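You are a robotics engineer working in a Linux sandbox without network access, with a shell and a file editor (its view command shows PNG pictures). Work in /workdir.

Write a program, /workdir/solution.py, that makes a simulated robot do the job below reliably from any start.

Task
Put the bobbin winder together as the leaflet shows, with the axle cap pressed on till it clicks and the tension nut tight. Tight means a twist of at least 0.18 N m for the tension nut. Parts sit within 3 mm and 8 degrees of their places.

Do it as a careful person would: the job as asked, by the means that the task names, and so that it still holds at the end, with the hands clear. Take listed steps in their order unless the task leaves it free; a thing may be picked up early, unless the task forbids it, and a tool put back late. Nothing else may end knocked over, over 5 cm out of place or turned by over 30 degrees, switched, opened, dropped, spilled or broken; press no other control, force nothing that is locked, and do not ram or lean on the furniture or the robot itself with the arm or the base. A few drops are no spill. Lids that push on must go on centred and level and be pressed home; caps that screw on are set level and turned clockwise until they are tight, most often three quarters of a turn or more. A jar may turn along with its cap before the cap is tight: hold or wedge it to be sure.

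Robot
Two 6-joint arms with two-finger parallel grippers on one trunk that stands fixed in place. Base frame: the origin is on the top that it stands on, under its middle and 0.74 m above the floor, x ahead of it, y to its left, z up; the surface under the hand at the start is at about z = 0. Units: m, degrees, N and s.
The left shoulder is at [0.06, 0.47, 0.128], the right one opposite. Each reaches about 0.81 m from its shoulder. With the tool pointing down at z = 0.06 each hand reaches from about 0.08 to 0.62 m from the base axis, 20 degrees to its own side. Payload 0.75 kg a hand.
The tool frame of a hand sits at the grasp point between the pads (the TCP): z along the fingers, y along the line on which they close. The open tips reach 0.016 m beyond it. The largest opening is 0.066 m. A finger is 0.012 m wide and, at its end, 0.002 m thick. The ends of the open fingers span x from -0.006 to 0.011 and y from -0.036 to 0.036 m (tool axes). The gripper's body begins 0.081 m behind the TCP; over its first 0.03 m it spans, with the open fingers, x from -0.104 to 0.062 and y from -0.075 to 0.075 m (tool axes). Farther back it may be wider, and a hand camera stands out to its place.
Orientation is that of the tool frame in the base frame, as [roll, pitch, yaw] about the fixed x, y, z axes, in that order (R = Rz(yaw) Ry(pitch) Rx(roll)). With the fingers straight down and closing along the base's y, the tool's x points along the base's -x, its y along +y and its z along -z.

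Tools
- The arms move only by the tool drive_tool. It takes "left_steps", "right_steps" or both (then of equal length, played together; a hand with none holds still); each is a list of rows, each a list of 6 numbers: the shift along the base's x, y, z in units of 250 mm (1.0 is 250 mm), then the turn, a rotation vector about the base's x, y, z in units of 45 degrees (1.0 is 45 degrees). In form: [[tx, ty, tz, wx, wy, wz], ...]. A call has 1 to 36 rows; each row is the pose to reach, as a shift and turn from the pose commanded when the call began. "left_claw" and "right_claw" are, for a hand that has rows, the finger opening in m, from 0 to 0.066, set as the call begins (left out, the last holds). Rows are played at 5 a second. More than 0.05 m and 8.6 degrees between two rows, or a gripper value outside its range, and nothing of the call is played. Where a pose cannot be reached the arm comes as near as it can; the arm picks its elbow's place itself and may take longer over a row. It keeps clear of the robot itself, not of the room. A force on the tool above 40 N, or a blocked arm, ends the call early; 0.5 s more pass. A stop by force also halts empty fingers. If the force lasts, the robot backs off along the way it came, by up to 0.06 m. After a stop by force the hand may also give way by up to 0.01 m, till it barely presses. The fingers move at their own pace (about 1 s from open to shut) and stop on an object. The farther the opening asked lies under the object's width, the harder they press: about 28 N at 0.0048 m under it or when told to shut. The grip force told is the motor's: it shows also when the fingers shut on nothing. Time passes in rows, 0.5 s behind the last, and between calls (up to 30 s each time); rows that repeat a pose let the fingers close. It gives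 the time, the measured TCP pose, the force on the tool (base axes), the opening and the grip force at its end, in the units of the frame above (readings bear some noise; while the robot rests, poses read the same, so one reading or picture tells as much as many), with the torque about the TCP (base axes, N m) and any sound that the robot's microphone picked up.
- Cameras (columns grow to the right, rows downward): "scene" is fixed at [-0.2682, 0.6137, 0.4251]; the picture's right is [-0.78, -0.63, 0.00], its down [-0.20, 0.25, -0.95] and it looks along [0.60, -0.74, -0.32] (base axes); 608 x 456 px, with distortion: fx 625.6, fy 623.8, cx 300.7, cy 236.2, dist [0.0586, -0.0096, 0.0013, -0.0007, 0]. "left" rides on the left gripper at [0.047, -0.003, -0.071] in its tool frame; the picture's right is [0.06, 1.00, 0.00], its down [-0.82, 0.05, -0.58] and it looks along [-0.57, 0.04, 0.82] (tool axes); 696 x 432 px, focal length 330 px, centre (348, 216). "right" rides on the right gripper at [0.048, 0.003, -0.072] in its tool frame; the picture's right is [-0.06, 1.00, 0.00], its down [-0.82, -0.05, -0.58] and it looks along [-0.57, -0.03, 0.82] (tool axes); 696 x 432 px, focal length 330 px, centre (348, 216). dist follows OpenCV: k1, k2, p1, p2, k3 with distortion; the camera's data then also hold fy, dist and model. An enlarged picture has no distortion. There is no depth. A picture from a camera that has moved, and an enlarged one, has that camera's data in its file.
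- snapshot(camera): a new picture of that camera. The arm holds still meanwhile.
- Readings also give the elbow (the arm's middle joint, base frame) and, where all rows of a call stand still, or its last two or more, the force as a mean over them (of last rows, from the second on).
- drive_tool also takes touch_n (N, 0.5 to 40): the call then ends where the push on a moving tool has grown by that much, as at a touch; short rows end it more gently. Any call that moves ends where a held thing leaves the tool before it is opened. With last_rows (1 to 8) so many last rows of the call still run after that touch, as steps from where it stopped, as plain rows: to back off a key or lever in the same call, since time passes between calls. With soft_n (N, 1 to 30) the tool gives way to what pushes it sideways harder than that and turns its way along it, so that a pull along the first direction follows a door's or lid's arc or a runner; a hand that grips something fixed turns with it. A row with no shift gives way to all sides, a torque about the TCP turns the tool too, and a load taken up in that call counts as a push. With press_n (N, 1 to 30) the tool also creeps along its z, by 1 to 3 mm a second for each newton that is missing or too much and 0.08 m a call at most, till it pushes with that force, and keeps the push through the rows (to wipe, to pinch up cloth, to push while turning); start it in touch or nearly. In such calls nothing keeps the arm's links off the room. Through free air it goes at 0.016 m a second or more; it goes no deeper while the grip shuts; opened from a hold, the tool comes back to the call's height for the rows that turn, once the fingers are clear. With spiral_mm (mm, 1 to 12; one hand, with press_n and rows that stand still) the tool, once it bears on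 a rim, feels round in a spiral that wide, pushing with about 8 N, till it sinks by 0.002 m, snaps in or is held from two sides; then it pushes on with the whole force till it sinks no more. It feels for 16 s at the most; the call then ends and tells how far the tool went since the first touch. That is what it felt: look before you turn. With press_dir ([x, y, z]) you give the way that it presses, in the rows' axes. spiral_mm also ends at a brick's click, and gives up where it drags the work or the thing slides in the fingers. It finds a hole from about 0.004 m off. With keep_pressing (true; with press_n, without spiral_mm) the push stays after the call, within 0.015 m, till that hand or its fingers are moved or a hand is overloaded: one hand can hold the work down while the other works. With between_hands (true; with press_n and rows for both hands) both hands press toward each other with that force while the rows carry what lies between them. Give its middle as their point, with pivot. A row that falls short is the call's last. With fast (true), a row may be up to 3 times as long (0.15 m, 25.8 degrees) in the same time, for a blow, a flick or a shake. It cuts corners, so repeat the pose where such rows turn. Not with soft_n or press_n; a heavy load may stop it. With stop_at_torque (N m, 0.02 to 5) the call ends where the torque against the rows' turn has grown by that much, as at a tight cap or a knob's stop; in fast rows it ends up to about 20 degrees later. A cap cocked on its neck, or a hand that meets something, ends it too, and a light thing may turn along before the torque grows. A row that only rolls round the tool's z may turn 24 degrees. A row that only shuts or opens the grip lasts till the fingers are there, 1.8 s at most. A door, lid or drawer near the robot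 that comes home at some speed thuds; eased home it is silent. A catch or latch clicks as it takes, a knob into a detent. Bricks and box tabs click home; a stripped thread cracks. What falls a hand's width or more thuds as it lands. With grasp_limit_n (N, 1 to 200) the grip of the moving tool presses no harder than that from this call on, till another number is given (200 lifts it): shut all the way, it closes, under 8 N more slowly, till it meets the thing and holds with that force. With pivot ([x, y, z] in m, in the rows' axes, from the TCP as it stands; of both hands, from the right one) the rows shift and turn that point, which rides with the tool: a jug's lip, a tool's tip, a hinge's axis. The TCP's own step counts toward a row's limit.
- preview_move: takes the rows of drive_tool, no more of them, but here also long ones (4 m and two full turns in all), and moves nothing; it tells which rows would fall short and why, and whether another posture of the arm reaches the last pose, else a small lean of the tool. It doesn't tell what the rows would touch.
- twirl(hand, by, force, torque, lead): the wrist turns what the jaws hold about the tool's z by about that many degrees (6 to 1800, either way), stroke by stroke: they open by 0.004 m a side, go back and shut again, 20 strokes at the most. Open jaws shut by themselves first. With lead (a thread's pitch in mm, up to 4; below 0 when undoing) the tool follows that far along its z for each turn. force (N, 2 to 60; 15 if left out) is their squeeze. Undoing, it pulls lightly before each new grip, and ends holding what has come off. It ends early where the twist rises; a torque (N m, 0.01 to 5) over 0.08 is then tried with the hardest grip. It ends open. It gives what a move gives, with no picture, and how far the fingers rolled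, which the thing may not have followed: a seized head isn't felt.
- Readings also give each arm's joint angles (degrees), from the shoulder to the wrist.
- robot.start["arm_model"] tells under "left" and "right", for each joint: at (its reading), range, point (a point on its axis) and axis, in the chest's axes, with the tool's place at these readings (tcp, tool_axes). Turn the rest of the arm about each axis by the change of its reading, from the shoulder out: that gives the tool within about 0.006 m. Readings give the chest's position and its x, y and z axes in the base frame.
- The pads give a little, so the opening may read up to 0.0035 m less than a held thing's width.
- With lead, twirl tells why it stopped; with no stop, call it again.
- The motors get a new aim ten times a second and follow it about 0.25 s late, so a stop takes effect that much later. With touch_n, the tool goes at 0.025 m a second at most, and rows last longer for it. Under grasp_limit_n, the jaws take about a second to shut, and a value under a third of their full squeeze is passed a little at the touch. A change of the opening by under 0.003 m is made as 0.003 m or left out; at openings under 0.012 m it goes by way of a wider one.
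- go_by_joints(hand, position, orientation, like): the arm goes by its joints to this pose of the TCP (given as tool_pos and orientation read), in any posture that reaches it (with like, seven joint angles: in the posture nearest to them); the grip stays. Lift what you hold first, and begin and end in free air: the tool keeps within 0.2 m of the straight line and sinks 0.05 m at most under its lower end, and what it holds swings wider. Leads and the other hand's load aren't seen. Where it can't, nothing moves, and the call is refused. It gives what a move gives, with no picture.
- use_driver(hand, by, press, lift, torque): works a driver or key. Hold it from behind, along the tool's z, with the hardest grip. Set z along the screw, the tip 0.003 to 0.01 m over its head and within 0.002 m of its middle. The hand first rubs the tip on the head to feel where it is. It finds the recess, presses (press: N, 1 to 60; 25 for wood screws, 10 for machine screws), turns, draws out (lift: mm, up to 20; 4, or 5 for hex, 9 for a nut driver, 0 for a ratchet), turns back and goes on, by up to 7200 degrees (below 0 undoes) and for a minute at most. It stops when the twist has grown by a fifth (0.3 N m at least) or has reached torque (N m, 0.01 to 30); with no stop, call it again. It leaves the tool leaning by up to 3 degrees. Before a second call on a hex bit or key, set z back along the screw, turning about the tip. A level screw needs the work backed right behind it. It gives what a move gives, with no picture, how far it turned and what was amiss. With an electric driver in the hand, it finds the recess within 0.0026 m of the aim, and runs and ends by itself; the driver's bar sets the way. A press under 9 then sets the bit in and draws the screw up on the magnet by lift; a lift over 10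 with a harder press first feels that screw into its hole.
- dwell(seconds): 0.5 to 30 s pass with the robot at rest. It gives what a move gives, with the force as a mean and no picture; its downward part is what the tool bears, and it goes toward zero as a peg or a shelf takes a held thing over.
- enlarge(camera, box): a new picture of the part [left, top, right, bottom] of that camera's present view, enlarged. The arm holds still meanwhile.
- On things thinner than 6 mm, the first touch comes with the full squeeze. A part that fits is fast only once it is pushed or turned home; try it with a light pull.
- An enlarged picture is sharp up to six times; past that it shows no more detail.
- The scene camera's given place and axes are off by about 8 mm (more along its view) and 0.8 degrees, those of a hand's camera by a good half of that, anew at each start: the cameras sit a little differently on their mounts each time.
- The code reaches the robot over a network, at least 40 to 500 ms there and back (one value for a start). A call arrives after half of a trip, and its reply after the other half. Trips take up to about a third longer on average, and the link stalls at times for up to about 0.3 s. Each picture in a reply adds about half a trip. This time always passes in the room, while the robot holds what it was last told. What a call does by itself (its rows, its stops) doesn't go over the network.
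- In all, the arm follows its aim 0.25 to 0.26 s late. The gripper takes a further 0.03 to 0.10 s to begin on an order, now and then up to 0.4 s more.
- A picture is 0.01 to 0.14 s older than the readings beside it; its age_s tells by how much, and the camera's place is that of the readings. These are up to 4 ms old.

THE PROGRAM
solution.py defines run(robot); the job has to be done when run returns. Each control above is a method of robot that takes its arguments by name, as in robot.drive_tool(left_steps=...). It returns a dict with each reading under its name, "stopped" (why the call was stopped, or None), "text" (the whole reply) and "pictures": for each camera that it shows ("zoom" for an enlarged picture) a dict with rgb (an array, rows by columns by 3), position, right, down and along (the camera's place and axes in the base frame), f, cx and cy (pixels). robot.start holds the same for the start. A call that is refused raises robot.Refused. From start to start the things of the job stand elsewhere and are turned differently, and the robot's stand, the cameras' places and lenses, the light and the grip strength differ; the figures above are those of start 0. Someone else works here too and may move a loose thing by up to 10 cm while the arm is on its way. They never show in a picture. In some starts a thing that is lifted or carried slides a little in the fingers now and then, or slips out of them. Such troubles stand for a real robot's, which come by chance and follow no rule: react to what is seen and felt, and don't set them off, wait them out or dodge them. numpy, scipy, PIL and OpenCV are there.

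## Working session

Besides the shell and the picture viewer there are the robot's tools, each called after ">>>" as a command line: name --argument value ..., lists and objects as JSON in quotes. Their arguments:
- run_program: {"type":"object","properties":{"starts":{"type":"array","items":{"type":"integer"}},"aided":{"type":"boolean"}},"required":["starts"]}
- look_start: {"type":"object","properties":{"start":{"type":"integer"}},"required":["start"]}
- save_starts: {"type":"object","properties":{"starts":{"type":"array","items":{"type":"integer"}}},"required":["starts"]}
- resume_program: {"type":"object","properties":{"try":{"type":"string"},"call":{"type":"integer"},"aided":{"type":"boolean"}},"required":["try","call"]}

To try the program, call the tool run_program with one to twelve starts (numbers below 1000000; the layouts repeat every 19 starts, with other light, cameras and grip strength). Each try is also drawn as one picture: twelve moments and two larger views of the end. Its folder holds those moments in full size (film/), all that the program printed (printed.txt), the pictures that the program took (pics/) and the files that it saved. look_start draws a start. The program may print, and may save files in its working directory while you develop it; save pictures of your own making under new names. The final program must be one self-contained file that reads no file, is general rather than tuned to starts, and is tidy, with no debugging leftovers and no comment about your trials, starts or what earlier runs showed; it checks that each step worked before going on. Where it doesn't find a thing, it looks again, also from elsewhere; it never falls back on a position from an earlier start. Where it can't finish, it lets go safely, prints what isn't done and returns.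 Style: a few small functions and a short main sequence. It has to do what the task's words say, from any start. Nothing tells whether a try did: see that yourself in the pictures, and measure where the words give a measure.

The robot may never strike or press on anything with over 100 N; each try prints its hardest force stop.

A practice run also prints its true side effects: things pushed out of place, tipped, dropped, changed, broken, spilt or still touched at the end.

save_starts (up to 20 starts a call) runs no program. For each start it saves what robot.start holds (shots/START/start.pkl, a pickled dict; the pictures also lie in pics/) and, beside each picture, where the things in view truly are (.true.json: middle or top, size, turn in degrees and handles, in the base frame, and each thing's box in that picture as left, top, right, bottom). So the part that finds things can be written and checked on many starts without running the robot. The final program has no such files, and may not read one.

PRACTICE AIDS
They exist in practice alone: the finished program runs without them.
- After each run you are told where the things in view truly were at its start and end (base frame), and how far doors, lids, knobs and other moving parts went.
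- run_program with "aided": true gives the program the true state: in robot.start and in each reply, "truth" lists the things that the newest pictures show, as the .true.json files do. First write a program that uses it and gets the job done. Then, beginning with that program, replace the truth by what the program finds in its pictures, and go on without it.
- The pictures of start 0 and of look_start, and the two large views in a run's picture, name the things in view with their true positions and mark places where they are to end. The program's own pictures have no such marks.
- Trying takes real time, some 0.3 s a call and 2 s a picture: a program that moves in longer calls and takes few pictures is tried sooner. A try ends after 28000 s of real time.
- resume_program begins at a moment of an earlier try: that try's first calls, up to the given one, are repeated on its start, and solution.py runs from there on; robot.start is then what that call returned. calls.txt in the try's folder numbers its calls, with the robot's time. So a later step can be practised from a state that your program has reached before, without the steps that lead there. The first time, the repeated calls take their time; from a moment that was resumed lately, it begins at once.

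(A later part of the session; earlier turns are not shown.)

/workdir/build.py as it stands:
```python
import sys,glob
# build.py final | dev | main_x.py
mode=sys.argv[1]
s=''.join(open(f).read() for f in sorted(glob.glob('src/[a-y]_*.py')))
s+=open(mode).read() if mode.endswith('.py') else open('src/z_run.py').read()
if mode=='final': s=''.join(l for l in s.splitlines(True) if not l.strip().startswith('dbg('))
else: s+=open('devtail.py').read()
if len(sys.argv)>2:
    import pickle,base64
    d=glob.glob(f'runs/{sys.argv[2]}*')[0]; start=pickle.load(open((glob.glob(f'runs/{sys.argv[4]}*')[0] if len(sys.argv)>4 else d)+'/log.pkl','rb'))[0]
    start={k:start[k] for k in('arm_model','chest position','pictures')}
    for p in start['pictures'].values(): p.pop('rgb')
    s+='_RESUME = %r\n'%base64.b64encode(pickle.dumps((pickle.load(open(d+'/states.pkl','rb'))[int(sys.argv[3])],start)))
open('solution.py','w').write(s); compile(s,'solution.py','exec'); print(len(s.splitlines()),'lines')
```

```bash
cd /workdir && cat src/f_survey.py src/g_find.py
```

```text
# ---------------------------------------------------------------- looking round

LOOKOUTS = ((0.34, 30), (0.26, 25), (0.32, -5), (0.26, -15))  # x and lean of a hand that looks down from high up
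Sighting = namedtuple("Sighting", "arm joints base spread")  # the base's pose in the camera's frame


def good(found, share=0.6, count=60):
    return found.share >= share and found.count >= count


def look_round(bench, arm):
    """Pictures from high above the arm's half of the table, each with its joint angles."""
    shots, y = [], next(arm.lookout_sides)
    for x, lean in LOOKOUTS:
        bench.travel(arm, frame(pointing_down(180, lean), (x, arm.side * y, 0.31)))
        shots.append((arm.look(), arm.joints))
    return shots


def looking_pose(arm, point, yaw, lean, distance):
    """The hand's pose in which its camera has the point at this distance, a little above the fingertips."""
    axes = pointing_down(yaw, lean)
    return frame(axes, point - axes @ (distance * turn(Y, -20) @ Z + arm.mount[:3, 3]))


def sighting_of(arm, joints, view, found):
    return [Sighting(arm, joints, inverse(view.camera) @ found.pose, found.spread)] if good(found, 0.7, 100) else []


def calibrate(bench, sightings):
    """Finds the joint offsets and camera tilts with which all sightings show the base level and in one place."""
    mounts = {arm: arm.mount for arm in bench.arms}
    start = upright(sightings[-1].arm.pose_at(sightings[-1].joints) @ sightings[-1].arm.mount @ sightings[-1].base)
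    doubts = np.r_[np.radians([1.5, 0.7, 0.7, 2.5, 2.5, 2.5, 0.4, 0.4, 0.4] * 2), 0.05, 0.05, 0.2]
    noise = np.diag(np.repeat([0.5 * MM, np.radians(0.15)], 3) ** 2)
    weights = [np.linalg.inv(np.linalg.cholesky(sighting.spread + noise)) for sighting in sightings]

    def errors(unknowns):
        values = unknowns * doubts
        for arm, own in zip(bench.arms, values[:18].reshape(2, 9)):
            arm.offsets, arm.mount = own[:6], turned(mounts[arm], spin(own[6:]), TIP)
        bench.base = frame(spin(values[20] * Z) @ start[:3, :3], (*(start[:2, 3] + values[18:20]), PLATE_TOP))
        return np.concatenate([unknowns] + [weight @ difference(bench.base, arm.pose_at(joints) @ arm.mount @ base)
                                            for weight, (arm, joints, base, _) in zip(weights, sightings)])

    left = errors(least_squares(errors, np.zeros(21), loss="soft_l1", f_scale=2.0).x)
    dbg("calib", len(sightings), F(np.degrees(bench.arms[0].offsets)), "|", F(np.degrees(bench.arms[1].offsets)), "| tilt", F(left[6:9] * .4), F(left[15:18] * .4), "rms", F(left[21:].std(), 2), F(abs(left[21:]).max()), "base", F(bench.base[:3, 3] * 1e3), F(heading(bench.base[:3, 0])))
    return left


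def sight_base(bench, arm, shots):
    """Sightings of the base in these pictures and in closer ones from three sides."""
    for view, _ in sorted(shots, key=lambda shot: -(shot[0].teal > 0.12)[~shot[0].blind].sum()):
        found = find_base(view) if bench.base is None else fit_base([view], bench.base, 0.025, 5.0)
        if good(found, 0.7, 120):
            bench.base = found.pose
            break
    if bench.base is None:
        return []
    sightings = [s for view, joints in shots for s in sighting_of(arm, joints, view, fit_base([view], bench.base, 0.015, 4.0))]
    for yaw in (-170, -90, -10):
        poses = [looking_pose(arm, bench.base[:3, 3], arm.side * yaw + aside, lean, 0.23)
                 for aside, lean in product((0, 25, -25, 50, -50), (20, 10, 30, 0, -10))]
        bench.travel(arm, min(poses, key=lambda pose: max(arm.strain(pose), 0.5)))
        view = arm.look()
        sightings += sighting_of(arm, arm.joints, view, fit_base([view], bench.base, 0.015, 4.0))
    return sightings


def survey(bench):
    """Calibrates both arms on the winder base and finds the board. Gives the pictures from above."""
    shots, sightings = {}, []
    for arm in bench.arms * 2:
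        if sum(sighting.arm is arm for sighting in sightings) < 3:
            shots[arm] = look_round(bench, arm)
            sightings += sight_base(bench, arm, shots[arm])
    if not all(sum(sighting.arm is arm for sighting in sightings) >= 2 for arm in bench.arms):
        raise Trouble("the winder base was not found")
    calibrate(bench, sightings)
    for arm in bench.arms:
        for view, joints in shots[arm]:
            view.place(arm.pose_at(joints), arm.mount)
    views = [view for arm in bench.arms for view, _ in shots[arm]]
    bench.board = upright(find_board(views, bench.base).pose)
    dbg("board", F(bench.board[:3, 3] * 1e3), F(heading(bench.board[:3, 0])))
    return views



# ---------------------------------------------------------------- measuring things from near by

def vantages(bench, point):
    """Arms and poses for seeing the point at a slant, each from another side, the easiest first."""
    drums, options = bench.drums(), []
    others = [drum for drum in drums if np.hypot(*(drum[:2] - point[:2])) > 3 * MM]
    for arm, yaw, lean in product(bench.arms, YAWS[::2], (-25, -12, 0, 15, 30, 45)):
        pose = looking_pose(arm, point, yaw, lean, 0.2)
        eye = carry(pose, arm.mount[:3, 3])
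        cost = (effort(bench, arm, pose, OPEN, drums, 0) + abs(angle(eye - point, Z) - 32) / 12
                + 8 * behind(circle(point, 0.012, 8)[:, :3], eye, others).mean() + 0.3 * abs(arm.joints_for(pose)[5]))
        options += [(cost, arm, pose, eye - point)] * bool(np.isfinite(cost))
    while options:
        _, arm, pose, ray = min(options, key=lambda option: option[0])
        yield arm, pose
        options = [option for option in options if angle(option[3], ray) > 30]


def measure(bench, arm, part, guess, shift, tilt):
    """The part's pose from an enlarged picture, or None if it is not near the guess."""
    view = arm.look_at(carry(guess, part.height / 2 * Z), part.size + 2 * np.max(shift))
    found = fit_part(view, part, guess, shift, tilt, bench.hidden_by(without=part))
    dbg("measure", part.name, "moved", F(difference(guess, found.pose)[:3] * 1e3), "tilt", F(angle(found.pose[:3, 2], Z)), "share", F(found.share, 2), found.count)
    if not good(found, 0.4, 30):
        return None
    return find_handle(view, found.pose) if part is WHEEL and arm.load is None else found.pose


def look_over(bench, arms):
    """Finds the base anew, wherever it is, in pictures from above. Gives these pictures."""
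    views, hidden = [view for arm in arms for view, _ in look_round(bench, arm)], bench.hidden_by()
    found = best_of(fit_base([view], bench.base, 0.012, 3.0, bench.fitted, hidden) for view in views)
    if not good(found, 0.7, 120):
        found = best_of(find_base(view, bench.fitted) for view in views)
    dbg("look over", F(difference(bench.base, found.pose)[:3] * 1e3), F(np.degrees(difference(bench.base, found.pose)[3:]), 2), F(found.share, 2), found.count)
    if not good(found, 0.55, 100):
        raise Trouble("the winder base was not found")
    guess = frame(upright(found.pose)[:3, :3], (*found.pose[:2, 3], PLATE_TOP))
    bench.base = fit_base(views, guess, (3 * MM, 3 * MM, MM), (0.1, 0.1, 2.0), bench.fitted, hidden).pose
    return views


def measure_base(bench, arm, pin):
    """Brings the base's pose up to date from a wide picture and a close one of the pin."""
    views = [arm.look(), arm.look_at(carry(bench.base, pin.foot + pin.top / 2 * Z), 0.06)]
    for shift, doubt in ((3 * MM, 3 * MM), (0.012, 1.5 * MM)):
        found = fit_base(views, bench.base, shift, (0.4, 0.4, 4.0), bench.fitted, bench.hidden_by())
        dbg("base moved", F(difference(bench.base, found.pose)[:3] * 1e3), F(np.degrees(difference(bench.base, found.pose)[3:]), 2), "share", F(found.share, 2), found.count, "sd", F(np.sqrt(np.diag(found.spread))[:3] * 1e3, 2))
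        if good(found) and np.diag(found.spread)[:3].max() < doubt ** 2 and abs(found.pose[2, 3] - PLATE_TOP) < 6 * MM:
            bench.base = found.pose
            return
    look_over(bench, [other for other in bench.arms if other.load is None])
    raise Trouble("the winder base was not seen where it had been")


def height_on_pin(bench, part, expected=0.0, arm=None):
    """How far above its seat the part is on its pin, or None. One that is seen askew there counts as loose.

    An arm that has just left the part looks first.
    """
    seat = bench.seat(part)
    for arm, vantage in chain([(arm, None)] if arm else [], islice(vantages(bench, seat[:3, 3]), 2)):
        arm.set_gap(OPEN)
        if vantage is not None:
            bench.travel(arm, vantage)
            measure_base(bench, arm, part.pin)
        pose = measure(bench, arm, part, shifted(bench.seat(part), expected * Z), 2.5 * MM, 4.0)
        if pose is not None:
            x, y, height = carry(inverse(bench.seat(part)), pose[:3, 3])
            if np.hypot(x, y) < 2.5 * MM and angle(pose[:3, 2], Z) < 6 and -2.3 * MM < height < part.play + 2.3 * MM:
                bench.loose.pop(part, None)
                return height
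            if height > 0:
                bench.loose[part] = pose
    return None


# ---------------------------------------------------------------- finding parts on the table

CELL = 2 * MM
TINT_AXES = np.array([(1, -1, 0), (0, 1, -1), (1 / 6, 1 / 6, 1 / 6)], np.float32)


def table_maps(bench, views):
    """Points all over the table and, for each view, their tints and which of them it shows."""
    grid = np.stack(np.meshgrid(np.arange(-0.16, 0.62, CELL), np.arange(-0.54, 0.54, CELL), [0.0]), -1)[:, :, 0]
    level = bench.level(grid)
    grid[..., 2] = level + 0.01
    maps = []
    for view in views:
        shown = view.shows(grid) & (unit(view.eye - grid)[..., 2] > 0.5)
        if (shown & (level == BOARD[2])).sum() > 1000:
            logs = np.log(cv2.GaussianBlur(sample(view.colour, view.pixels(grid)), (0, 0), 1.2) + 12)
            maps.append(((logs - np.median(logs[shown & (level == BOARD[2])], axis=0)) @ TINT_AXES.T, shown))
    return grid, maps


def spots_like(bench, part, grid, maps):
    """The places that have the part's tint and differ from all round them, the likeliest first."""
    reach = (part.size + 8 * MM) / CELL
    scores, counts = np.zeros(grid.shape[:2]), np.full(grid.shape[:2], 0.5)
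    for tints, shown in maps:
        around = [np.where(np.roll(shown, step, (0, 1)), np.linalg.norm(tints - np.roll(tints, step, (0, 1)), axis=2), 0.08)
                  for step in circle(0, reach, 16)[:, :2].round().astype(int)]
        contrast = np.partition(around, 1, axis=0)[1]
        unlike = np.min([np.linalg.norm(tints - tint, axis=2) for tint in part.tints], axis=0)
        scores += shown * contrast / (contrast + 0.12) / (1 + (unlike / 0.22) ** 4)
        counts += shown
    scores = cv2.GaussianBlur(scores / counts, (0, 0), min(part.radius / 2, 0.01) / CELL)
    x, y, _ = np.moveaxis(grid, -1, 0)
    ahead, beside, _ = np.moveaxis(carry(inverse(bench.board), grid), -1, 0)
    scores[(ahead > BOARD[0] / 2 + 0.022) & (abs(beside) < 0.23) | (abs(beside) > 0.39) | (x < 0.01)] *= 0.35
    scores[(ahead > BOARD[0] / 2 + 0.04) & (abs(beside) < 0.21)] = 0
    for drum in set(bench.drums()) - set(bench.pegs):
        scores[np.hypot(x - drum[0], y - drum[1]) < drum[2] + 4 * MM] = 0
    peaks = (scores == maximum_filter(scores, int(2 * reach))) & (scores > 0.05)
    dbg("spots", part.name, *(f"{F(p[:2] * 1e3, 0)} ({s:.2f})" for s, p in sorted(zip(scores[peaks], grid[peaks]), key=lambda spot: -spot[0])[:4]))
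    return grid[peaks][np.argsort(-scores[peaks])]


def standing_or_lying(part, pose):
    """A measured pose, put exactly on end if it is nearly so."""
    axis = pose[:3, 2]
    if min(angle(axis, Z), angle(axis, -Z)) > 8:
        return pose
    return turned(pose, turn_onto(axis, np.sign(axis[2]) * Z), carry(pose, part.grip * Z))


def agree(part, a, b):
    middles = [carry(found.pose, part.height / 2 * Z) for found in (a, b)]
    return np.linalg.norm(np.subtract(*middles)) < 7 * MM and angle(a.pose[:3, 2], b.pose[:3, 2]) < 10


def identify(bench, suspects, point):
    """Looks closely at a point for one of these parts. A doubtful fit has to hold in a picture from another side."""
    guesses, views, hidden = [], [], bench.hidden_by()
    for arm, vantage in islice(vantages(bench, point), 3):
        arm.set_gap(OPEN)
        bench.travel(arm, vantage)
        view = arm.look_at(point, max(part.size for part in suspects) * 1.3 + 0.01)
        new = [(view, part, found) for part in suspects for found in ways_to_lie(view, part, point - 0.01 * Z, hidden)]
        new = [guess for guess in new if guess[2].share > 0.38 and bench.has_room(guess[1], guess[2].pose)]
        sure = [(merit(found), view, part, found) for _, part, found in new if found.share > 0.72 and angle(found.pose[:3, 2], Z) < 8]
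        for (own, part, found), other in [] if sure else chain(product(guesses, [view]), product(new, views)):
            again = fit_part(other, part, found.pose, 2 * MM, 3.0, hidden)
            if agree(part, found, again) and found.share + again.share > 1.0 and min(found.count, again.count) > 50:
                sure.append((merit(found) + merit(again), own, part, found))
        dbg("identify", F(point[:2] * 1e3, 0), "new", *(f"{p.name[-3:]}/{angle(f.pose[:3, 2], Z):.0f}/{f.share:.2f}" for _, p, f in sorted(new, key=lambda g: -merit(g[2]))[:4]), "sure", *(f"{p.name[-3:]}/{angle(f.pose[:3, 2], Z):.0f}/{m:.0f}" for m, _, p, f in sorted(sure, key=lambda g: -g[0])[:4]))
        if sure:
            _, view, part, found = max(sure, key=lambda entry: entry[0])
            return note_place(bench, part, find_handle(view, found.pose) if part is WHEEL else found.pose)
        guesses, views = guesses + new, views + [view]
        if len(views) > 1 and not guesses:
            return


def note_place(bench, part, pose):
    """Notes where a part lies, with its y level if it is round, and the peg that it stands on."""
    pose = standing_or_lying(part, pose)
    if part is not WHEEL and abs(pose[2, 2]) < 0.999:
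        across = np.cross(Z, pose[:3, 2]) @ pose[:3, :3]
        pose = spun(pose, heading(across) - 90)
    bench.loose[part] = pose
    dbg("FOUND", part.name, F(carry(pose, part.height / 2 * Z) * 1e3), "tilt", F(angle(pose[:3, 2], Z)))
    if pose[2, 2] > 0.999 and pose[2, 3] > bench.level(pose[:3, 3]) + 4 * MM:
        bench.pegs.append((*pose[:2, 3], 0.007, 0, pose[2, 3] + 0.012))


def find_parts(bench, views):
    """Looks closely at the spots in these pictures that are like a part whose place is not known."""
    def missing():
        return [part for part in PARTS if part not in bench.loose and part not in bench.fitted]

    grid, maps = table_maps(bench, views)
    for part in sorted(missing(), key=lambda part: -part.size):
        for point in spots_like(bench, part, grid, maps)[:5] if part in missing() else ():
            alike = [other for other in missing() if other.tints is part.tints and other.rings is not part.rings]
            identify(bench, [part] + alike, point)
            if part in bench.loose:
                break
```

```bash
cd /workdir && cat src/h_plan.py src/i_work.py src/j_steps.py src/z_run.py
```

```text
# ---------------------------------------------------------------- choosing how to take a part and where to put it

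YAWS = np.arange(0, 360, 15)
LEANS = (0, 12, -12, 24, -24, 34, -34, 44, -44)
HOVER = 0.045
WIDE, AJAR = 0.02, 0.01  # how much wider than a part the fingers are before taking it and on leaving it
Plan = namedtuple("Plan", "effort arm yaw lean")


def off_the_table(bench, tool, width):
    """The pose, raised if the fingertips would touch what is under them."""
    corners = carry(tool, [TIP + (x * 4.8 * MM, y * width / 2, 0) for x in (1, -1) for y in (1, -1)])
    return shifted(tool, max((bench.level(corners) + 0.7 * MM - corners[:, 2]).max(), 0) * Z)


def grasp_pose(bench, part, place, yaw, lean):
    """The hand's pose for taking a part at this place; yaw and lean count in the part's own frame."""
    axes = pointing_down(yaw, lean)
    bite = np.clip((part.grip - part.tips - 4.8 * MM * abs(axes[2, 0])) / max(-axes[2, 2], 0.2), 0, 11 * MM)
    return off_the_table(bench, place @ frame(axes, part.grip * Z - axes @ (TIP - bite * Z)), part.width)


def effort(bench, arm, tool, gap, drums, rise):
    """How awkward a pose is that the hand comes down to from so high above it; infinite if it can't."""
    if abs(tool[2, 1]) > 0.25 or tool[2, 2] > -0.6:
        return np.inf
    strain = arm.strain(tool)
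    if strain > 1 or arm.strain(shifted(tool, rise * Z)) > 1.1:
        return np.inf
    clearance = bench.clearance(tool, gap, drums)
    return strain ** 2 + 4 * max(1 - clearance / 0.012, 0) ** 2 if clearance > MM else np.inf


def taking_effort(bench, arm, part, place, yaw, lean):
    tool = grasp_pose(bench, part, place, yaw, lean)
    drums = bench.drums(without=part) + part_drums(part, place)[len(part.drums):]
    return effort(bench, arm, tool, min(part.width + WIDE, OPEN), drums, HOVER) + 0.1 * abs(arm.joints_for(tool)[5])


def beside(bench, pin):
    """The drums of everything but this pin and what is on it."""
    return [drum for drum in bench.drums() if np.hypot(*(drum[:2] - carry(bench.base, pin.foot)[:2])) > MM]


def leaving_effort(bench, arm, part, goal, held):
    """As effort, for leaving the held part at the goal. What lies right under the goal is no obstacle."""
    drums = [drum for drum in bench.drums(without=part) if np.hypot(*(drum[:2] - goal[:2, 3])) > MM]
    return effort(bench, arm, goal @ inverse(held), part.width + AJAR, drums, part.pin.top - part.seat + 5 * MM)


def turning_cost(part, yaw):
    """The wheel is to have its handle where the leaflet shows it; the other parts are round."""
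    return (part is WHEEL) * (yaw % 360 != 0) * (6 + abs(wrapped(yaw)) / 30)


def best_plan(bench, part, place, goal, turns=YAWS):
    """The easiest way for one hand to take a part from its place to the goal, or None if there is none."""
    best = Plan(np.inf, None, 0, 0)
    for lean, arm in product(LEANS, bench.arms):
        leaning = (lean / 20) ** 2 + 0.3 * (lean < 0)
        if leaning > best.effort:
            continue
        taking = [taking_effort(bench, arm, part, place, yaw, lean) for yaw in YAWS]
        if np.isfinite(taking).any():
            leaving = {yaw: leaving_effort(bench, arm, part, goal, inverse(grasp_pose(bench, part, goal, yaw, lean)) @ goal)
                       for yaw in YAWS}
            best = min([best] + [Plan(leaning + cost + leaving[(yaw + by) % 360] + turning_cost(part, by), arm, yaw, lean)
                                 for cost, yaw in zip(taking, YAWS) for by in turns], key=lambda plan: plan.effort)
    return best if best.arm else None


def best_pick(bench, part, place):
    """The easiest way to take a part as nearly from its top as may be, or None if there is none."""
    best = min((Plan(taking_effort(bench, arm, part, place, yaw, lean) + abs(lean) / 8, arm, yaw, lean)
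                for arm, yaw, lean in product(bench.arms, YAWS, range(-176, 177, 8))), key=lambda plan: plan.effort)
    return best if np.isfinite(best.effort) else None


def best_rest(bench, arm):
    """The hand's pose that leaves its load on a free spot, as nearly upright as may be, or None if there is none."""
    part, drums = arm.load, bench.drums(without=arm.load)
    options = [(angle(place[:3, 2], Z) / 4 + rank / 4, place) for rank, spot in enumerate(free_spots(bench, part)[:8])
               for place in (resting(part, pointing_down(yaw, lean) @ arm.held[:3, :3], spot) for yaw, lean in product(YAWS, LEANS))]
    least, best = np.inf, None
    for cost, place in sorted(options, key=lambda option: option[0]):
        if cost < least:
            tool = off_the_table(bench, place @ inverse(arm.held), part.width)
            cost += effort(bench, arm, tool, part.width + AJAR, drums, 0.03) + 0.1 * abs(arm.joints_for(tool)[5])
            cost += (part is WHEEL) * angle(place[:3, 0], bench.base[:3, 0]) / 60
            least, best = min((least, best), (cost, tool), key=lambda option: option[0])
    return best


def base_in_sight(bench, arm, tool):
    """How many samples of the base's outline the camera would see past the fingers and their load."""
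    view = View(arm.lens, tool @ arm.mount, tool, arm.gap)
    drums = part_drums(arm.load, tool @ arm.held)
    outline = partial(base_outline, fitted=bench.fitted)
    return len(placed_outline(view, outline, bench.base, lambda _, points: behind(points, view.eye, drums))[0])


def clear_view(bench, arm, tool):
    """This pose or, if the load would hide the base, a near one from which the camera sees it."""
    def cost(pose):
        away = np.linalg.norm(arm.joints_for(pose) - arm.joints_for(tool))
        return 3 * max(arm.strain(pose), 0.9) + away / 2 - min(base_in_sight(bench, arm, pose), 160) / 60

    if base_in_sight(bench, arm, tool) > 120:
        return tool
    poses = [frame(pointing_down(yaw, lean), tool[:3, 3] + (x, y, 0.01))
             for yaw, lean, x, y in product(YAWS[::2], (-20, 0, 20), (-0.08, 0, 0.08), (-0.08, 0, 0.08))]
    return min([tool] + [pose for pose in poses if arm.strain(pose) < 1], key=cost)


def best_turn(bench, arm, goal):
    """How to turn the held part at the goal so that the hand gets there with ease and sees much of the base."""
    def cost(yaw):
        tool = spun(goal, yaw) @ inverse(arm.held)
        return (leaving_effort(bench, arm, arm.load, spun(goal, yaw), arm.held) + turning_cost(arm.load, yaw)
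                + 0.1 * abs(arm.joints_for(tool)[5] - arm.joints[5]) - base_in_sight(bench, arm, shifted(tool, 0.1 * Z)) / 150)

    least, yaw = min((cost(yaw), yaw) for yaw in YAWS)
    return yaw if np.isfinite(least) else None


def free_spots(bench, part):
    """Places on the board with room for the part and the fingers, those that both hands reach best first."""
    grid = carry(bench.board, list(product(np.arange(-0.12, 0.13, 0.03), np.arange(-0.24, 0.25, 0.03), [BOARD[2]])))
    x, y, radius, _, _ = np.transpose(bench.drums(without=part))[..., None]
    room = np.minimum((np.hypot(grid[:, 0] - x, grid[:, 1] - y) - radius).min(0), beside_plate(bench.base, grid))
    return sorted(grid[room > part.size + 0.025], key=lambda spot: np.hypot(spot[0] - 0.28, spot[1]))


def pressing_pose(bench, yaw, lean, above=0.0):
    """The shut hand with its fingertips on the axle cap."""
    axes = pointing_down(yaw, lean)
    return frame(axes, carry(bench.seat(CAP), (CAP.height + above) * Z) - axes @ TIP)


def best_press(bench):
    """The easiest way to press on the axle cap."""
    plans = [Plan(effort(bench, arm, pressing_pose(bench, yaw, lean), 0.0, beside(bench, AXLE), HOVER) + (lean / 15) ** 2
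                  + 0.1 * abs(arm.joints_for(pressing_pose(bench, yaw, lean))[5]), arm, yaw, lean)
             for arm, yaw, lean in product(bench.arms, YAWS, LEANS)]
    return min(plans, key=lambda plan: plan.effort)


def nut_pose(bench, yaw, lean, above=0.0):
    """The hand with the nut's rim between its pads and its fingertips just above the discs."""
    axes = pointing_down(yaw, lean)
    return frame(axes, carry(bench.seat(NUT), (0.011 + above) * Z) - axes @ (2 * MM, 0, 9 * MM))


def best_stroke(bench):
    """The longest clockwise sweep round the stud that a hand can make with little lean; its yaw is a list."""
    yaws, drums, plans = np.arange(360, 0, -7.5), beside(bench, STUD), []
    for arm, lean in product(bench.arms, (0, 8, -8, 14, -14, 20, -20, 26, -26, 32, -32, 40, -40)):
        efforts = [effort(bench, arm, nut_pose(bench, yaw, lean), NUT.width + 0.012, drums, 0.02) for yaw in yaws]
        for free, run in groupby(2 * list(zip(yaws, efforts)), key=lambda pair: pair[1] < 0.8):
            run, costs = zip(*run)
            if free and len(run) > 4:
                plans.append(Plan(np.mean(costs) + abs(lean) / 20 - len(run) / 8, arm, run, lean))
    if not plans:
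        raise Trouble("no hand can turn the tension nut where it is")
    return min(plans, key=lambda plan: plan.effort)

# ---------------------------------------------------------------- taking parts and fitting them

TIGHT = 0.18  # N m
PROBE = 8 * MM  # how far under a pin's tip a part is sent to feel whether it has gone on


def in_hand(bench, arm):
    """Measures anew how the part lies in the fingers."""
    part = arm.load
    for shift, tilt in ((2.5 * MM, 4.0), (5 * MM, 15.0)) if arm.grips(part) else ():
        pose = measure(bench, arm, part, arm.pose @ arm.held, shift, tilt)
        if pose is not None:
            arm.held = inverse(arm.pose) @ pose
            dbg("in hand", F(arm.held[:3, 3] * 1e3), "axis", F(np.degrees(arm.held[:2, 2])), "gap", F(arm.gap * 1e3))
            return
    raise Trouble(f"the {part.name} is not in the fingers as it was")


def take(bench, part, plan):
    """Comes down on the part, looking twice on the way, and lifts it."""
    arm = plan.arm

    def grasp(above=0.0):
        return shifted(grasp_pose(bench, part, bench.loose[part], plan.yaw, plan.lean), above * Z)

    def look_again(shift):
        pose = measure(bench, arm, part, bench.loose.pop(part), shift, 3.0)
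        if pose is None:
            raise Trouble(f"the {part.name} is not where it was")
        bench.loose[part] = standing_or_lying(part, pose)

    arm.set_gap(part.width + WIDE)
    bench.travel(arm, grasp(HOVER))
    look_again(np.array([6, 6, 4]) * MM)
    arm.follow(arm.route([grasp(0.025), grasp(5 * MM)], 0.012))
    look_again(2 * MM)
    arm.settle(grasp(), 0.9 * MM)
    dbg("at grasp", F(difference(grasp(), arm.pose)[:3] * 1e3))
    held = inverse(arm.pose) @ bench.loose.pop(part)
    arm.set_gap(0)
    if not arm.grips(part):
        raise Trouble(f"the fingers missed the {part.name}")
    arm.load, arm.held = part, shifted(held, -carry(held, part.grip * Z)[1] * Y)
    for each in bench.arms:
        each.clicked = False
    arm.rise(0.03, 0.006)
    in_hand(bench, arm)


def let_go(arm, width):
    arm.ease()
    arm.load = None
    arm.set_gap(width + AJAR)
    arm.rise(0.05)


def set_down(bench, arm):
    """Leaves what the hand holds on a free spot."""
    part, tool = arm.load, best_rest(bench, arm)
    if tool is None:
        raise Trouble(f"there is no room for the {part.name}")
    place = tool @ arm.held
    dbg("SET DOWN", part.name, F(place[:3, 3] * 1e3), "tilt", F(angle(place[:3, 2], Z)), "lean", F(angle(tool[:3, 2], -Z)))
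    bench.travel(arm, shifted(tool, 0.03 * Z))
    arm.settle(shifted(tool, 8 * MM * Z), 2 * MM)
    arm.lower(shifted(tool, -MM * Z))
    let_go(arm, part.width)
    identify(bench, [part], np.r_[carry(place, part.height / 2 * Z)[:2], BOARD[2] + 0.01])


def slip_on(bench, arm):
    """Brings the held part over its pin, feels round for the pin's tip and slides the part down it."""
    part, top = arm.load, arm.load.pin.top
    yaw = best_turn(bench, arm, bench.seat(part))
    if yaw is None:
        raise Trouble(f"the {part.name} lies badly in the fingers")

    def at(height, aside=(0, 0, 0)):
        return spun(bench.seat(part), yaw) @ frame(position=(height - part.seat) * Z + aside) @ inverse(arm.held)

    bench.travel(arm, clear_view(bench, arm, at(top + 0.07)))
    in_hand(bench, arm)
    measure_base(bench, arm, part.pin)
    arm.follow(arm.route([at(top + 0.06)]))
    arm.follow(arm.route([at(top + 0.025), at(top + 6 * MM)], 0.012))
    for count in range(12):
        aside = turn(Z, 137.5 * count) @ X * 0.65 * MM * np.sqrt(max(count - 1, 0))
        in_hand(bench, arm)
        arm.settle(at(top + 2.5 * MM, aside), 0.6 * MM)
        dbg("over pin", F(difference(at(top + 2.5 * MM), arm.pose)[:3] * 1e3))
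        short = arm.lower(at(top - PROBE, aside))
        dbg("lowered", F(difference(at(top - PROBE), arm.pose)[:3] * 1e3))
        if short < 0.55 * PROBE:
            short = arm.lower(at(part.seat + part.play + max(0.5 * MM - part.tips, 0)), 5 * MM)
            dbg("seated short", F(short * 1e3), "PECKS", count + 1)
            return let_go(arm, part.width)
        arm.follow(arm.route([at(top + 6 * MM)], 4 * MM))
    raise Trouble(f"the {part.name} does not go onto its pin")


def press_cap(bench):
    """Presses on the cap with the shut fingertips, harder and harder till it clicks. Gives the arm that did it."""
    _, arm, yaw, lean = best_press(bench)
    bench.travel(arm, pressing_pose(bench, yaw, lean, 0.07))
    measure_base(bench, arm, AXLE)
    arm.set_gap(0)
    arm.follow(arm.route([pressing_pose(bench, yaw, lean, above) for above in (0.025, 8 * MM)], 0.012))
    arm.settle(pressing_pose(bench, yaw, lean, 6 * MM), 0.8 * MM)
    for depth in (5, 10, 14, 18, 22):
        reply = arm.drive(arm.route([pressing_pose(bench, yaw, lean, -depth * MM)], 3 * MM), free=False)
        dbg("press", depth, F(difference(pressing_pose(bench, yaw, lean), arm.pose)[:3] * 1e3), reply[arm.name + "_ft_force"], reply.get("heard"))
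        if arm.clicked or reply["stopped"]:
            break
    arm.ease()
    arm.rise(0.05)
    if not arm.clicked:
        raise Trouble("the axle cap did not click")
    return arm


def turn_nut(arm, stroke, friction):
    """Turns the gripped nut through the stroke, a little at a time. Tells whether it has become stiff."""
    for poses in np.array_split(stroke, len(stroke) // 6 + 1):
        stopped = arm.sweep(poses, stop_at_torque=0.09)
        dbg("   turn", stopped, F(arm.twist - friction, 2), F(arm.gap * 1e3), F(difference(poses[-1], arm.pose)[:3] * 1e3))
        if stopped or arm.twist - friction > 0.1 or not arm.grips(NUT):
            return True
    return False


def holding_twist(arm, steps, friction):
    """Turns the gripped nut on in small steps till it is well past the mark. Gives the twist that it bore."""
    most = 0.0
    for pose in steps:
        arm.sweep([pose])
        dbg("   twist", F(arm.twist - friction, 2), F(arm.gap * 1e3), F(difference(pose, arm.pose)[:3] * 1e3))
        most = max(most, arm.twist - friction)
        if most > TIGHT + 0.05 or arm.twist - friction < most - 0.06 or not arm.grips(NUT):
            break
    return most


def screw_down(bench):
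    """Turns the nut clockwise, stroke by stroke, till two fresh grips find it tight. Gives the arm that did it."""
    _, arm, yaws, lean = best_stroke(bench)
    dbg("STROKE", arm.name, lean, yaws[0], len(yaws))
    middle, frictions, stiff, tight = yaws[len(yaws) // 2], [], False, 0
    arm.set_gap(NUT.width + 0.012)
    bench.travel(arm, nut_pose(bench, middle, lean, 0.07))
    measure_base(bench, arm, STUD)
    stroke = [nut_pose(bench, yaw, lean) for yaw in yaws]
    arm.follow(arm.route([nut_pose(bench, middle, lean, above) for above in (0.025, 4 * MM)], 0.012))
    arm.settle(nut_pose(bench, middle, lean), MM)
    for _ in range(6 + 480 // len(yaws)):
        reached = min(range(len(yaws)), key=lambda k: angle(stroke[k][:3, 1], arm.pose[:3, 1]))
        if abs(difference(stroke[reached], arm.pose)[:3]).max() > 8 * MM:
            raise Trouble("the fingers have come off the tension nut")
        arm.follow([arm.joints_for(pose) for pose in stroke[reached::-1]])
        frictions.append(-arm.twist)
        arm.settle(stroke[0], 0.8 * MM)
        arm.set_gap(0)
        dbg("stroke", F(difference(stroke[0], arm.pose)[:3] * 1e3), F(frictions[-1], 2), F(arm.gap * 1e3))
        if not arm.grips(NUT):
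            raise Trouble("the fingers missed the tension nut")
        if stiff:
            steps = [nut_pose(bench, yaws[0] - by, lean) for by in range(6, 34, 3)]
            twist = holding_twist(arm, steps, np.median(frictions))
            stiff, tight = twist > 0.07, (tight + 1) * (twist > TIGHT + 0.01)
        else:
            stiff = turn_nut(arm, stroke[1:], np.median(frictions))
        if tight == 2:
            let_go(arm, NUT.width)
            return arm
        arm.ease()
        arm.set_gap(NUT.width + 0.012)
    raise Trouble("the tension nut does not come tight")


# ---------------------------------------------------------------- the steps of the leaflet

TRIES = 10  # for each part


def free_hands(bench):
    """Lifts empty hands clear and sets down what is still held."""
    for arm in bench.arms:
        if arm.load:
            arm.set_gap(0)
        if arm.load and arm.gap > 2 * MM:
            set_down(bench, arm)
        elif arm.load or carry(arm.pose, TIP)[2] < CRUISE - 0.03:
            let_go(arm, arm.gap)


def look_for(bench, part):
    """Looks for a part that has gone astray: on its pin, where it may have fallen, and all over the table."""
    views = look_over(bench, bench.arms)
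    if height_on_pin(bench, part, part.play) is not None:
        bench.fitted.append(part)
    find_parts(bench, views)


def put_on(bench, part):
    """Takes the part to its pin or, if no hand can do that in one go, to a better place on the board."""
    plan = best_plan(bench, part, bench.loose[part], bench.seat(part))
    dbg("PLAN", part.name, plan and (plan.arm.name, plan.yaw, plan.lean, F(plan.effort)))
    if plan is None:
        plan = best_pick(bench, part, bench.loose[part])
        dbg("PICK", part.name, plan and (plan.arm.name, plan.yaw, plan.lean, F(plan.effort)))
        if plan is None:
            del bench.loose[part]
            raise Trouble(f"no hand can take the {part.name}")
        take(bench, part, plan)
        return set_down(bench, plan.arm)
    take(bench, part, plan)
    slip_on(bench, plan.arm)
    if height_on_pin(bench, part, part.play, plan.arm) is None:
        raise Trouble(f"the {part.name} does not sit right")
    bench.fitted.append(part)


def fasten(bench, part):
    """Presses the cap home unless it has clicked already, and screws the nut down."""
    if part is NUT or part is CAP and not bench.clicked():
        height = height_on_pin(bench, part, 0.0, screw_down(bench) if part is NUT else press_cap(bench))
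        if height is None:
            bench.fitted.remove(part)
        if height is None or height > 2.3 * MM:
            raise Trouble(f"the {part.name} is not right down")


def fit_on(bench, part):
    """Does one step of the leaflet. After a mishap it goes on from what it then finds."""
    for _ in range(TRIES):
        try:
            free_hands(bench)
            if part not in bench.loose and part not in bench.fitted:
                look_for(bench, part)
            if part in bench.loose:
                put_on(bench, part)
            if part in bench.fitted:
                return fasten(bench, part)
        except Trouble as trouble:
            print(f"{trouble}; trying again")
            dbg("TROUBLE", trouble)
    raise Trouble(f"the {part.name} could not be fitted")


def withdraw(bench):
    """Leaves nothing in the hands and takes them clear of the work."""
    with suppress(Trouble):
        free_hands(bench)
    for arm in bench.arms:
        with suppress(Trouble):
            bench.park(arm)


def run(robot):
    bench, left = None, list(PARTS)
    try:
        bench = Bench(robot)
        find_parts(bench, survey(bench))
        while left:
            fit_on(bench, left[0])
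            left.pop(0)
    except Trouble as trouble:
        print(f"Stopped: {trouble}. Not done: {', '.join(part.name for part in left)}.")
    if bench:
        withdraw(bench)
    if not left:
        print("The bobbin winder is put together.")
```

```bash
cd /workdir && python3 build.py dev
```

```text
1683 lines
```

>>> run_program --starts '[57,65,71,59]'

```text
start 57: the program ran to its end; ended at 1016 s after 573 calls; force stops 0; side effects: none; picture: runs/033_start57/film.png
truly, at the start (base frame, m): winder base middle [0.233, -0.012, 0.042], turned 132.0 degrees; crank wheel middle [0.364, -0.224, 0.027], turned -129.0 degrees; tyred spindle middle [0.268, -0.295, 0.027], turned 55.0 degrees; brass bobbin middle [0.219, -0.2, 0.02], turned -89.0 degrees; tension disc middle [0.28, 0.221, 0.016], turned -89.0 degrees; tension disc middle [0.281, 0.151, 0.016], turned -89.0 degrees; spool felt middle [0.355, 0.223, 0.017], turned -89.0 degrees; thread spool middle [0.401, 0.022, 0.034], turned -130.0 degrees; axle cap middle [0.129, -0.238, 0.014], turned 19.0 degrees; tension nut middle [0.388, 0.303, 0.008], turned 83.0 degrees; bobbin winder board middle [0.285, -0.029, 0.009], turned -89.0 degrees; bobbin winder leaflet middle [0.578, -0.042, 0.133], turned -88.0 degrees; blue toddler t-shirt middle [0.339, -0.506, 0.032], its own corners (two of the hem, then the upper outer ends) [[0.418, -0.501, 0.001], [0.346, -0.51, 0.001], [0.29, -0.408, 0.001], [0.394, -0.583, 0.001]], the middle of its top edge [0.255, -0.483, 0.005], 20% lying open
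truly, at the end (base frame, m): winder base middle [0.233, -0.011, 0.042], turned 132.0 degrees; crank wheel middle [0.198, 0.027, 0.051], turned 131.0 degrees; tyred spindle middle [0.237, -0.016, 0.051], turned 53.0 degrees; brass bobbin middle [0.237, -0.015, 0.062], turned -133.0 degrees; tension disc middle [0.297, -0.035, 0.046], turned -76.0 degrees; tension disc middle [0.297, -0.035, 0.05], turned 140.0 degrees; spool felt middle [0.262, -0.09, 0.029], turned 39.0 degrees; thread spool middle [0.261, -0.091, 0.059], turned -174.0 degrees; axle cap middle [0.198, 0.027, 0.069], turned -54.0 degrees; tension nut middle [0.298, -0.036, 0.059], turned -117.0 degrees; blue toddler t-shirt middle [0.339, -0.506, 0.032], its own corners (two of the hem, then the upper outer ends) [[0.418, -0.501, 0.001], [0.346, -0.51, 0.001], [0.29, -0.408, 0.001], [0.394, -0.583, 0.001]], the middle of its top edge [0.255, -0.483, 0.005], 20% lying open; bobbin winder board middle [0.285, -0.028, 0.009], turned -89.0 degrees
the tension nut is not where it was; trying again
The bobbin winder is put together.

start 65: the program ran to its end; ended at 1035 s after 567 calls; force stops 0; side effects: none; picture: runs/033_start65/film.png
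truly, at the start (base frame, m): winder base middle [0.213, 0.019, 0.042], turned 180.0 degrees; crank wheel middle [0.341, -0.159, 0.027], turned -89.0 degrees; tyred spindle middle [0.089, -0.266, 0.027], turned 151.0 degrees; brass bobbin middle [0.172, -0.143, 0.02], turned -88.0 degrees; tension disc middle [0.227, 0.279, 0.016], turned -88.0 degrees; tension disc middle [0.23, 0.209, 0.016], turned -88.0 degrees; spool felt middle [0.302, 0.282, 0.017], turned -88.0 degrees; thread spool middle [0.184, 0.157, 0.034], turned -75.0 degrees; axle cap middle [0.086, -0.201, 0.014], turned -171.0 degrees; tension nut middle [0.399, 0.274, 0.011], turned -22.0 degrees; bobbin winder leaflet middle [0.522, 0.028, 0.133], turned -90.0 degrees; bobbin winder board middle [0.236, 0.029, 0.009], turned -88.0 degrees; blue toddler t-shirt middle [0.289, -0.456, 0.032], its own corners (two of the hem, then the upper outer ends) [[0.368, -0.452, 0.001], [0.296, -0.46, 0.001], [0.24, -0.358, 0.001], [0.344, -0.533, 0.001]], the middle of its top edge [0.205, -0.433, 0.005], 20% lying open
truly, at the end (base frame, m): winder base middle [0.208, 0.022, 0.042], turned -179.0 degrees; crank wheel middle [0.156, 0.022, 0.051], turned 180.0 degrees; tyred spindle middle [0.214, 0.023, 0.051], turned 48.0 degrees; brass bobbin middle [0.214, 0.022, 0.062], turned -88.0 degrees; tension disc middle [0.269, 0.056, 0.05], turned -160.0 degrees; tension disc middle [0.268, 0.055, 0.046], turned -119.0 degrees; spool felt middle [0.286, -0.009, 0.029], turned -114.0 degrees; thread spool middle [0.286, -0.009, 0.059], turned -75.0 degrees; axle cap middle [0.156, 0.022, 0.07], turned -167.0 degrees; tension nut middle [0.269, 0.055, 0.059], turned -38.0 degrees; blue toddler t-shirt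 middle [0.289, -0.456, 0.032], its own corners (two of the hem, then the upper outer ends) [[0.368, -0.452, 0.001], [0.296, -0.46, 0.001], [0.24, -0.358, 0.001], [0.344, -0.533, 0.001]], the middle of its top edge [0.205, -0.433, 0.005], 20% lying open; bobbin winder board middle [0.236, 0.029, 0.009], turned -88.0 degrees; bobbin winder leaflet middle [0.522, 0.028, 0.133], turned -90.0 degrees
the left hand does not get to its place; trying again
the left hand does not get to its place; trying again
the left hand does not get to its place; trying again
The bobbin winder is put together.

start 71: the program ran to its end; ended at 972 s after 592 calls; force stops 0; side effects: none; picture: runs/033_start71/film.png
truly, at the start (base frame, m): winder base middle [0.415, 0.042, 0.042], turned 83.0 degrees; crank wheel middle [0.412, -0.183, 0.027], turned -131.0 degrees; tyred spindle middle [0.161, -0.105, 0.021], turned 116.0 degrees; brass bobbin middle [0.272, -0.142, 0.02], turned -90.0 degrees; tension disc middle [0.342, 0.278, 0.016], turned -90.0 degrees; tension disc middle [0.342, 0.208, 0.016], turned -90.0 degrees; spool felt middle [0.417, 0.278, 0.017], turned -90.0 degrees; thread spool middle [0.298, 0.135, 0.034], turned -21.0 degrees; axle cap middle [0.25, -0.016, 0.014], turned -143.0 degrees; tension nut middle [0.243, 0.097, 0.014], turned -53.0 degrees; bobbin winder board middle [0.342, 0.028, 0.009], turned -90.0 degrees; bobbin winder leaflet middle [0.622, 0.028, 0.133], turned -90.0 degrees
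truly, at the end (base frame, m): winder base middle [0.415, 0.042, 0.042], turned 82.0 degrees; crank wheel middle [0.422, 0.093, 0.051], turned 67.0 degrees; tyred spindle middle [0.414, 0.036, 0.051], turned -125.0 degrees; brass bobbin middle [0.414, 0.036, 0.062], turned 14.0 degrees; tension disc middle [0.438, -0.023, 0.05], turned 165.0 degrees; tension disc middle [0.438, -0.023, 0.046], turned -61.0 degrees; spool felt middle [0.372, -0.031, 0.029], turned 99.0 degrees; thread spool middle [0.372, -0.03, 0.059], turned 135.0 degrees; axle cap middle [0.422, 0.094, 0.069], turned -154.0 degrees; tension nut middle [0.438, -0.024, 0.059], turned -115.0 degrees; blue toddler t-shirt middle [0.389, -0.456, 0.032], its own corners (two of the hem, then the upper outer ends) [[0.468, -0.452, 0.001], [0.396, -0.46, 0.001], [0.34, -0.358, 0.001], [0.444, -0.533, 0.001]], the middle of its top edge [0.305, -0.433, 0.005], 20% lying open; bobbin winder board middle [0.343, 0.029, 0.009], turned -90.0 degrees
the right arm was stopped: stopped in row 6 (right hand): the held thing left the tool; the commanded pose is now the measured one; trying again
The bobbin winder is put together.

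start 59: the program ran to its end; ended at 961 s after 588 calls; force stops 0; side effects: none; picture: runs/033_start59/film.png
truly, at the start (base frame, m): winder base middle [0.283, -0.104, 0.042], turned -179.0 degrees; crank wheel middle [0.287, -0.232, 0.027], turned -90.0 degrees; tyred spindle middle [0.136, -0.029, 0.027], turned 124.0 degrees; brass bobbin middle [0.172, -0.192, 0.02], turned -90.0 degrees; tension disc middle [0.242, 0.228, 0.016], turned -90.0 degrees; tension disc middle [0.242, 0.158, 0.016], turned -90.0 degrees; spool felt middle [0.317, 0.228, 0.017], turned -90.0 degrees; thread spool middle [0.329, 0.084, 0.034], turned 60.0 degrees; tension nut middle [0.112, 0.108, 0.014], turned -122.0 degrees; bobbin winder leaflet middle [0.523, 0.038, 0.133], turned -91.0 degrees; bobbin winder board middle [0.242, -0.022, 0.009], turned -90.0 degrees; blue toddler t-shirt middle [0.289, -0.506, 0.032], its own corners (two of the hem, then the upper outer ends) [[0.368, -0.502, 0.001], [0.296, -0.51, 0.001], [0.24, -0.408, 0.001], [0.344, -0.583, 0.001]], the middle of its top edge [0.205, -0.483, 0.005], 20% lying open
truly, at the end (base frame, m): winder base middle [0.283, -0.104, 0.042], turned -179.0 degrees; crank wheel middle [0.231, -0.105, 0.051], turned 180.0 degrees; tyred spindle middle [0.289, -0.103, 0.051], turned 80.0 degrees; brass bobbin middle [0.172, -0.192, 0.02], turned -90.0 degrees; tension disc middle [0.344, -0.07, 0.05], turned -119.0 degrees; tension disc middle [0.344, -0.071, 0.046], turned 114.0 degrees; spool felt middle [0.317, 0.228, 0.017], turned -90.0 degrees; thread spool middle [0.329, 0.084, 0.034], turned 60.0 degrees; axle cap middle [0.231, -0.105, 0.07], turned 65.0 degrees; tension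 nut middle [0.27, 0.009, 0.014], turned 170.0 degrees; blue toddler t-shirt middle [0.289, -0.506, 0.032], its own corners (two of the hem, then the upper outer ends) [[0.368, -0.502, 0.001], [0.296, -0.51, 0.001], [0.24, -0.408, 0.001], [0.344, -0.583, 0.001]], the middle of its top edge [0.205, -0.483, 0.005], 20% lying open; bobbin winder leaflet middle [0.523, 0.038, 0.133], turned -91.0 degrees; bobbin winder board middle [0.242, -0.022, 0.009], turned -90.0 degrees
the left hand does not get to its place; trying again
the tension nut is not where it was; trying again
the tension nut lies badly in the fingers; trying again
the winder base was not found; trying again
the winder base was not found; trying again
the winder base was not found; trying again
the winder base was not found; trying again
the right arm was stopped: stopped in row 6 (right hand): the held thing left the tool; the commanded pose is now the measured one; trying again
the winder base was not found; trying again
the winder base was not found; trying again
the winder base was not found; trying again
Stopped: the tension nut could not be fitted. Not done: tension nut, bobbin, spool felt, thread spool.
```

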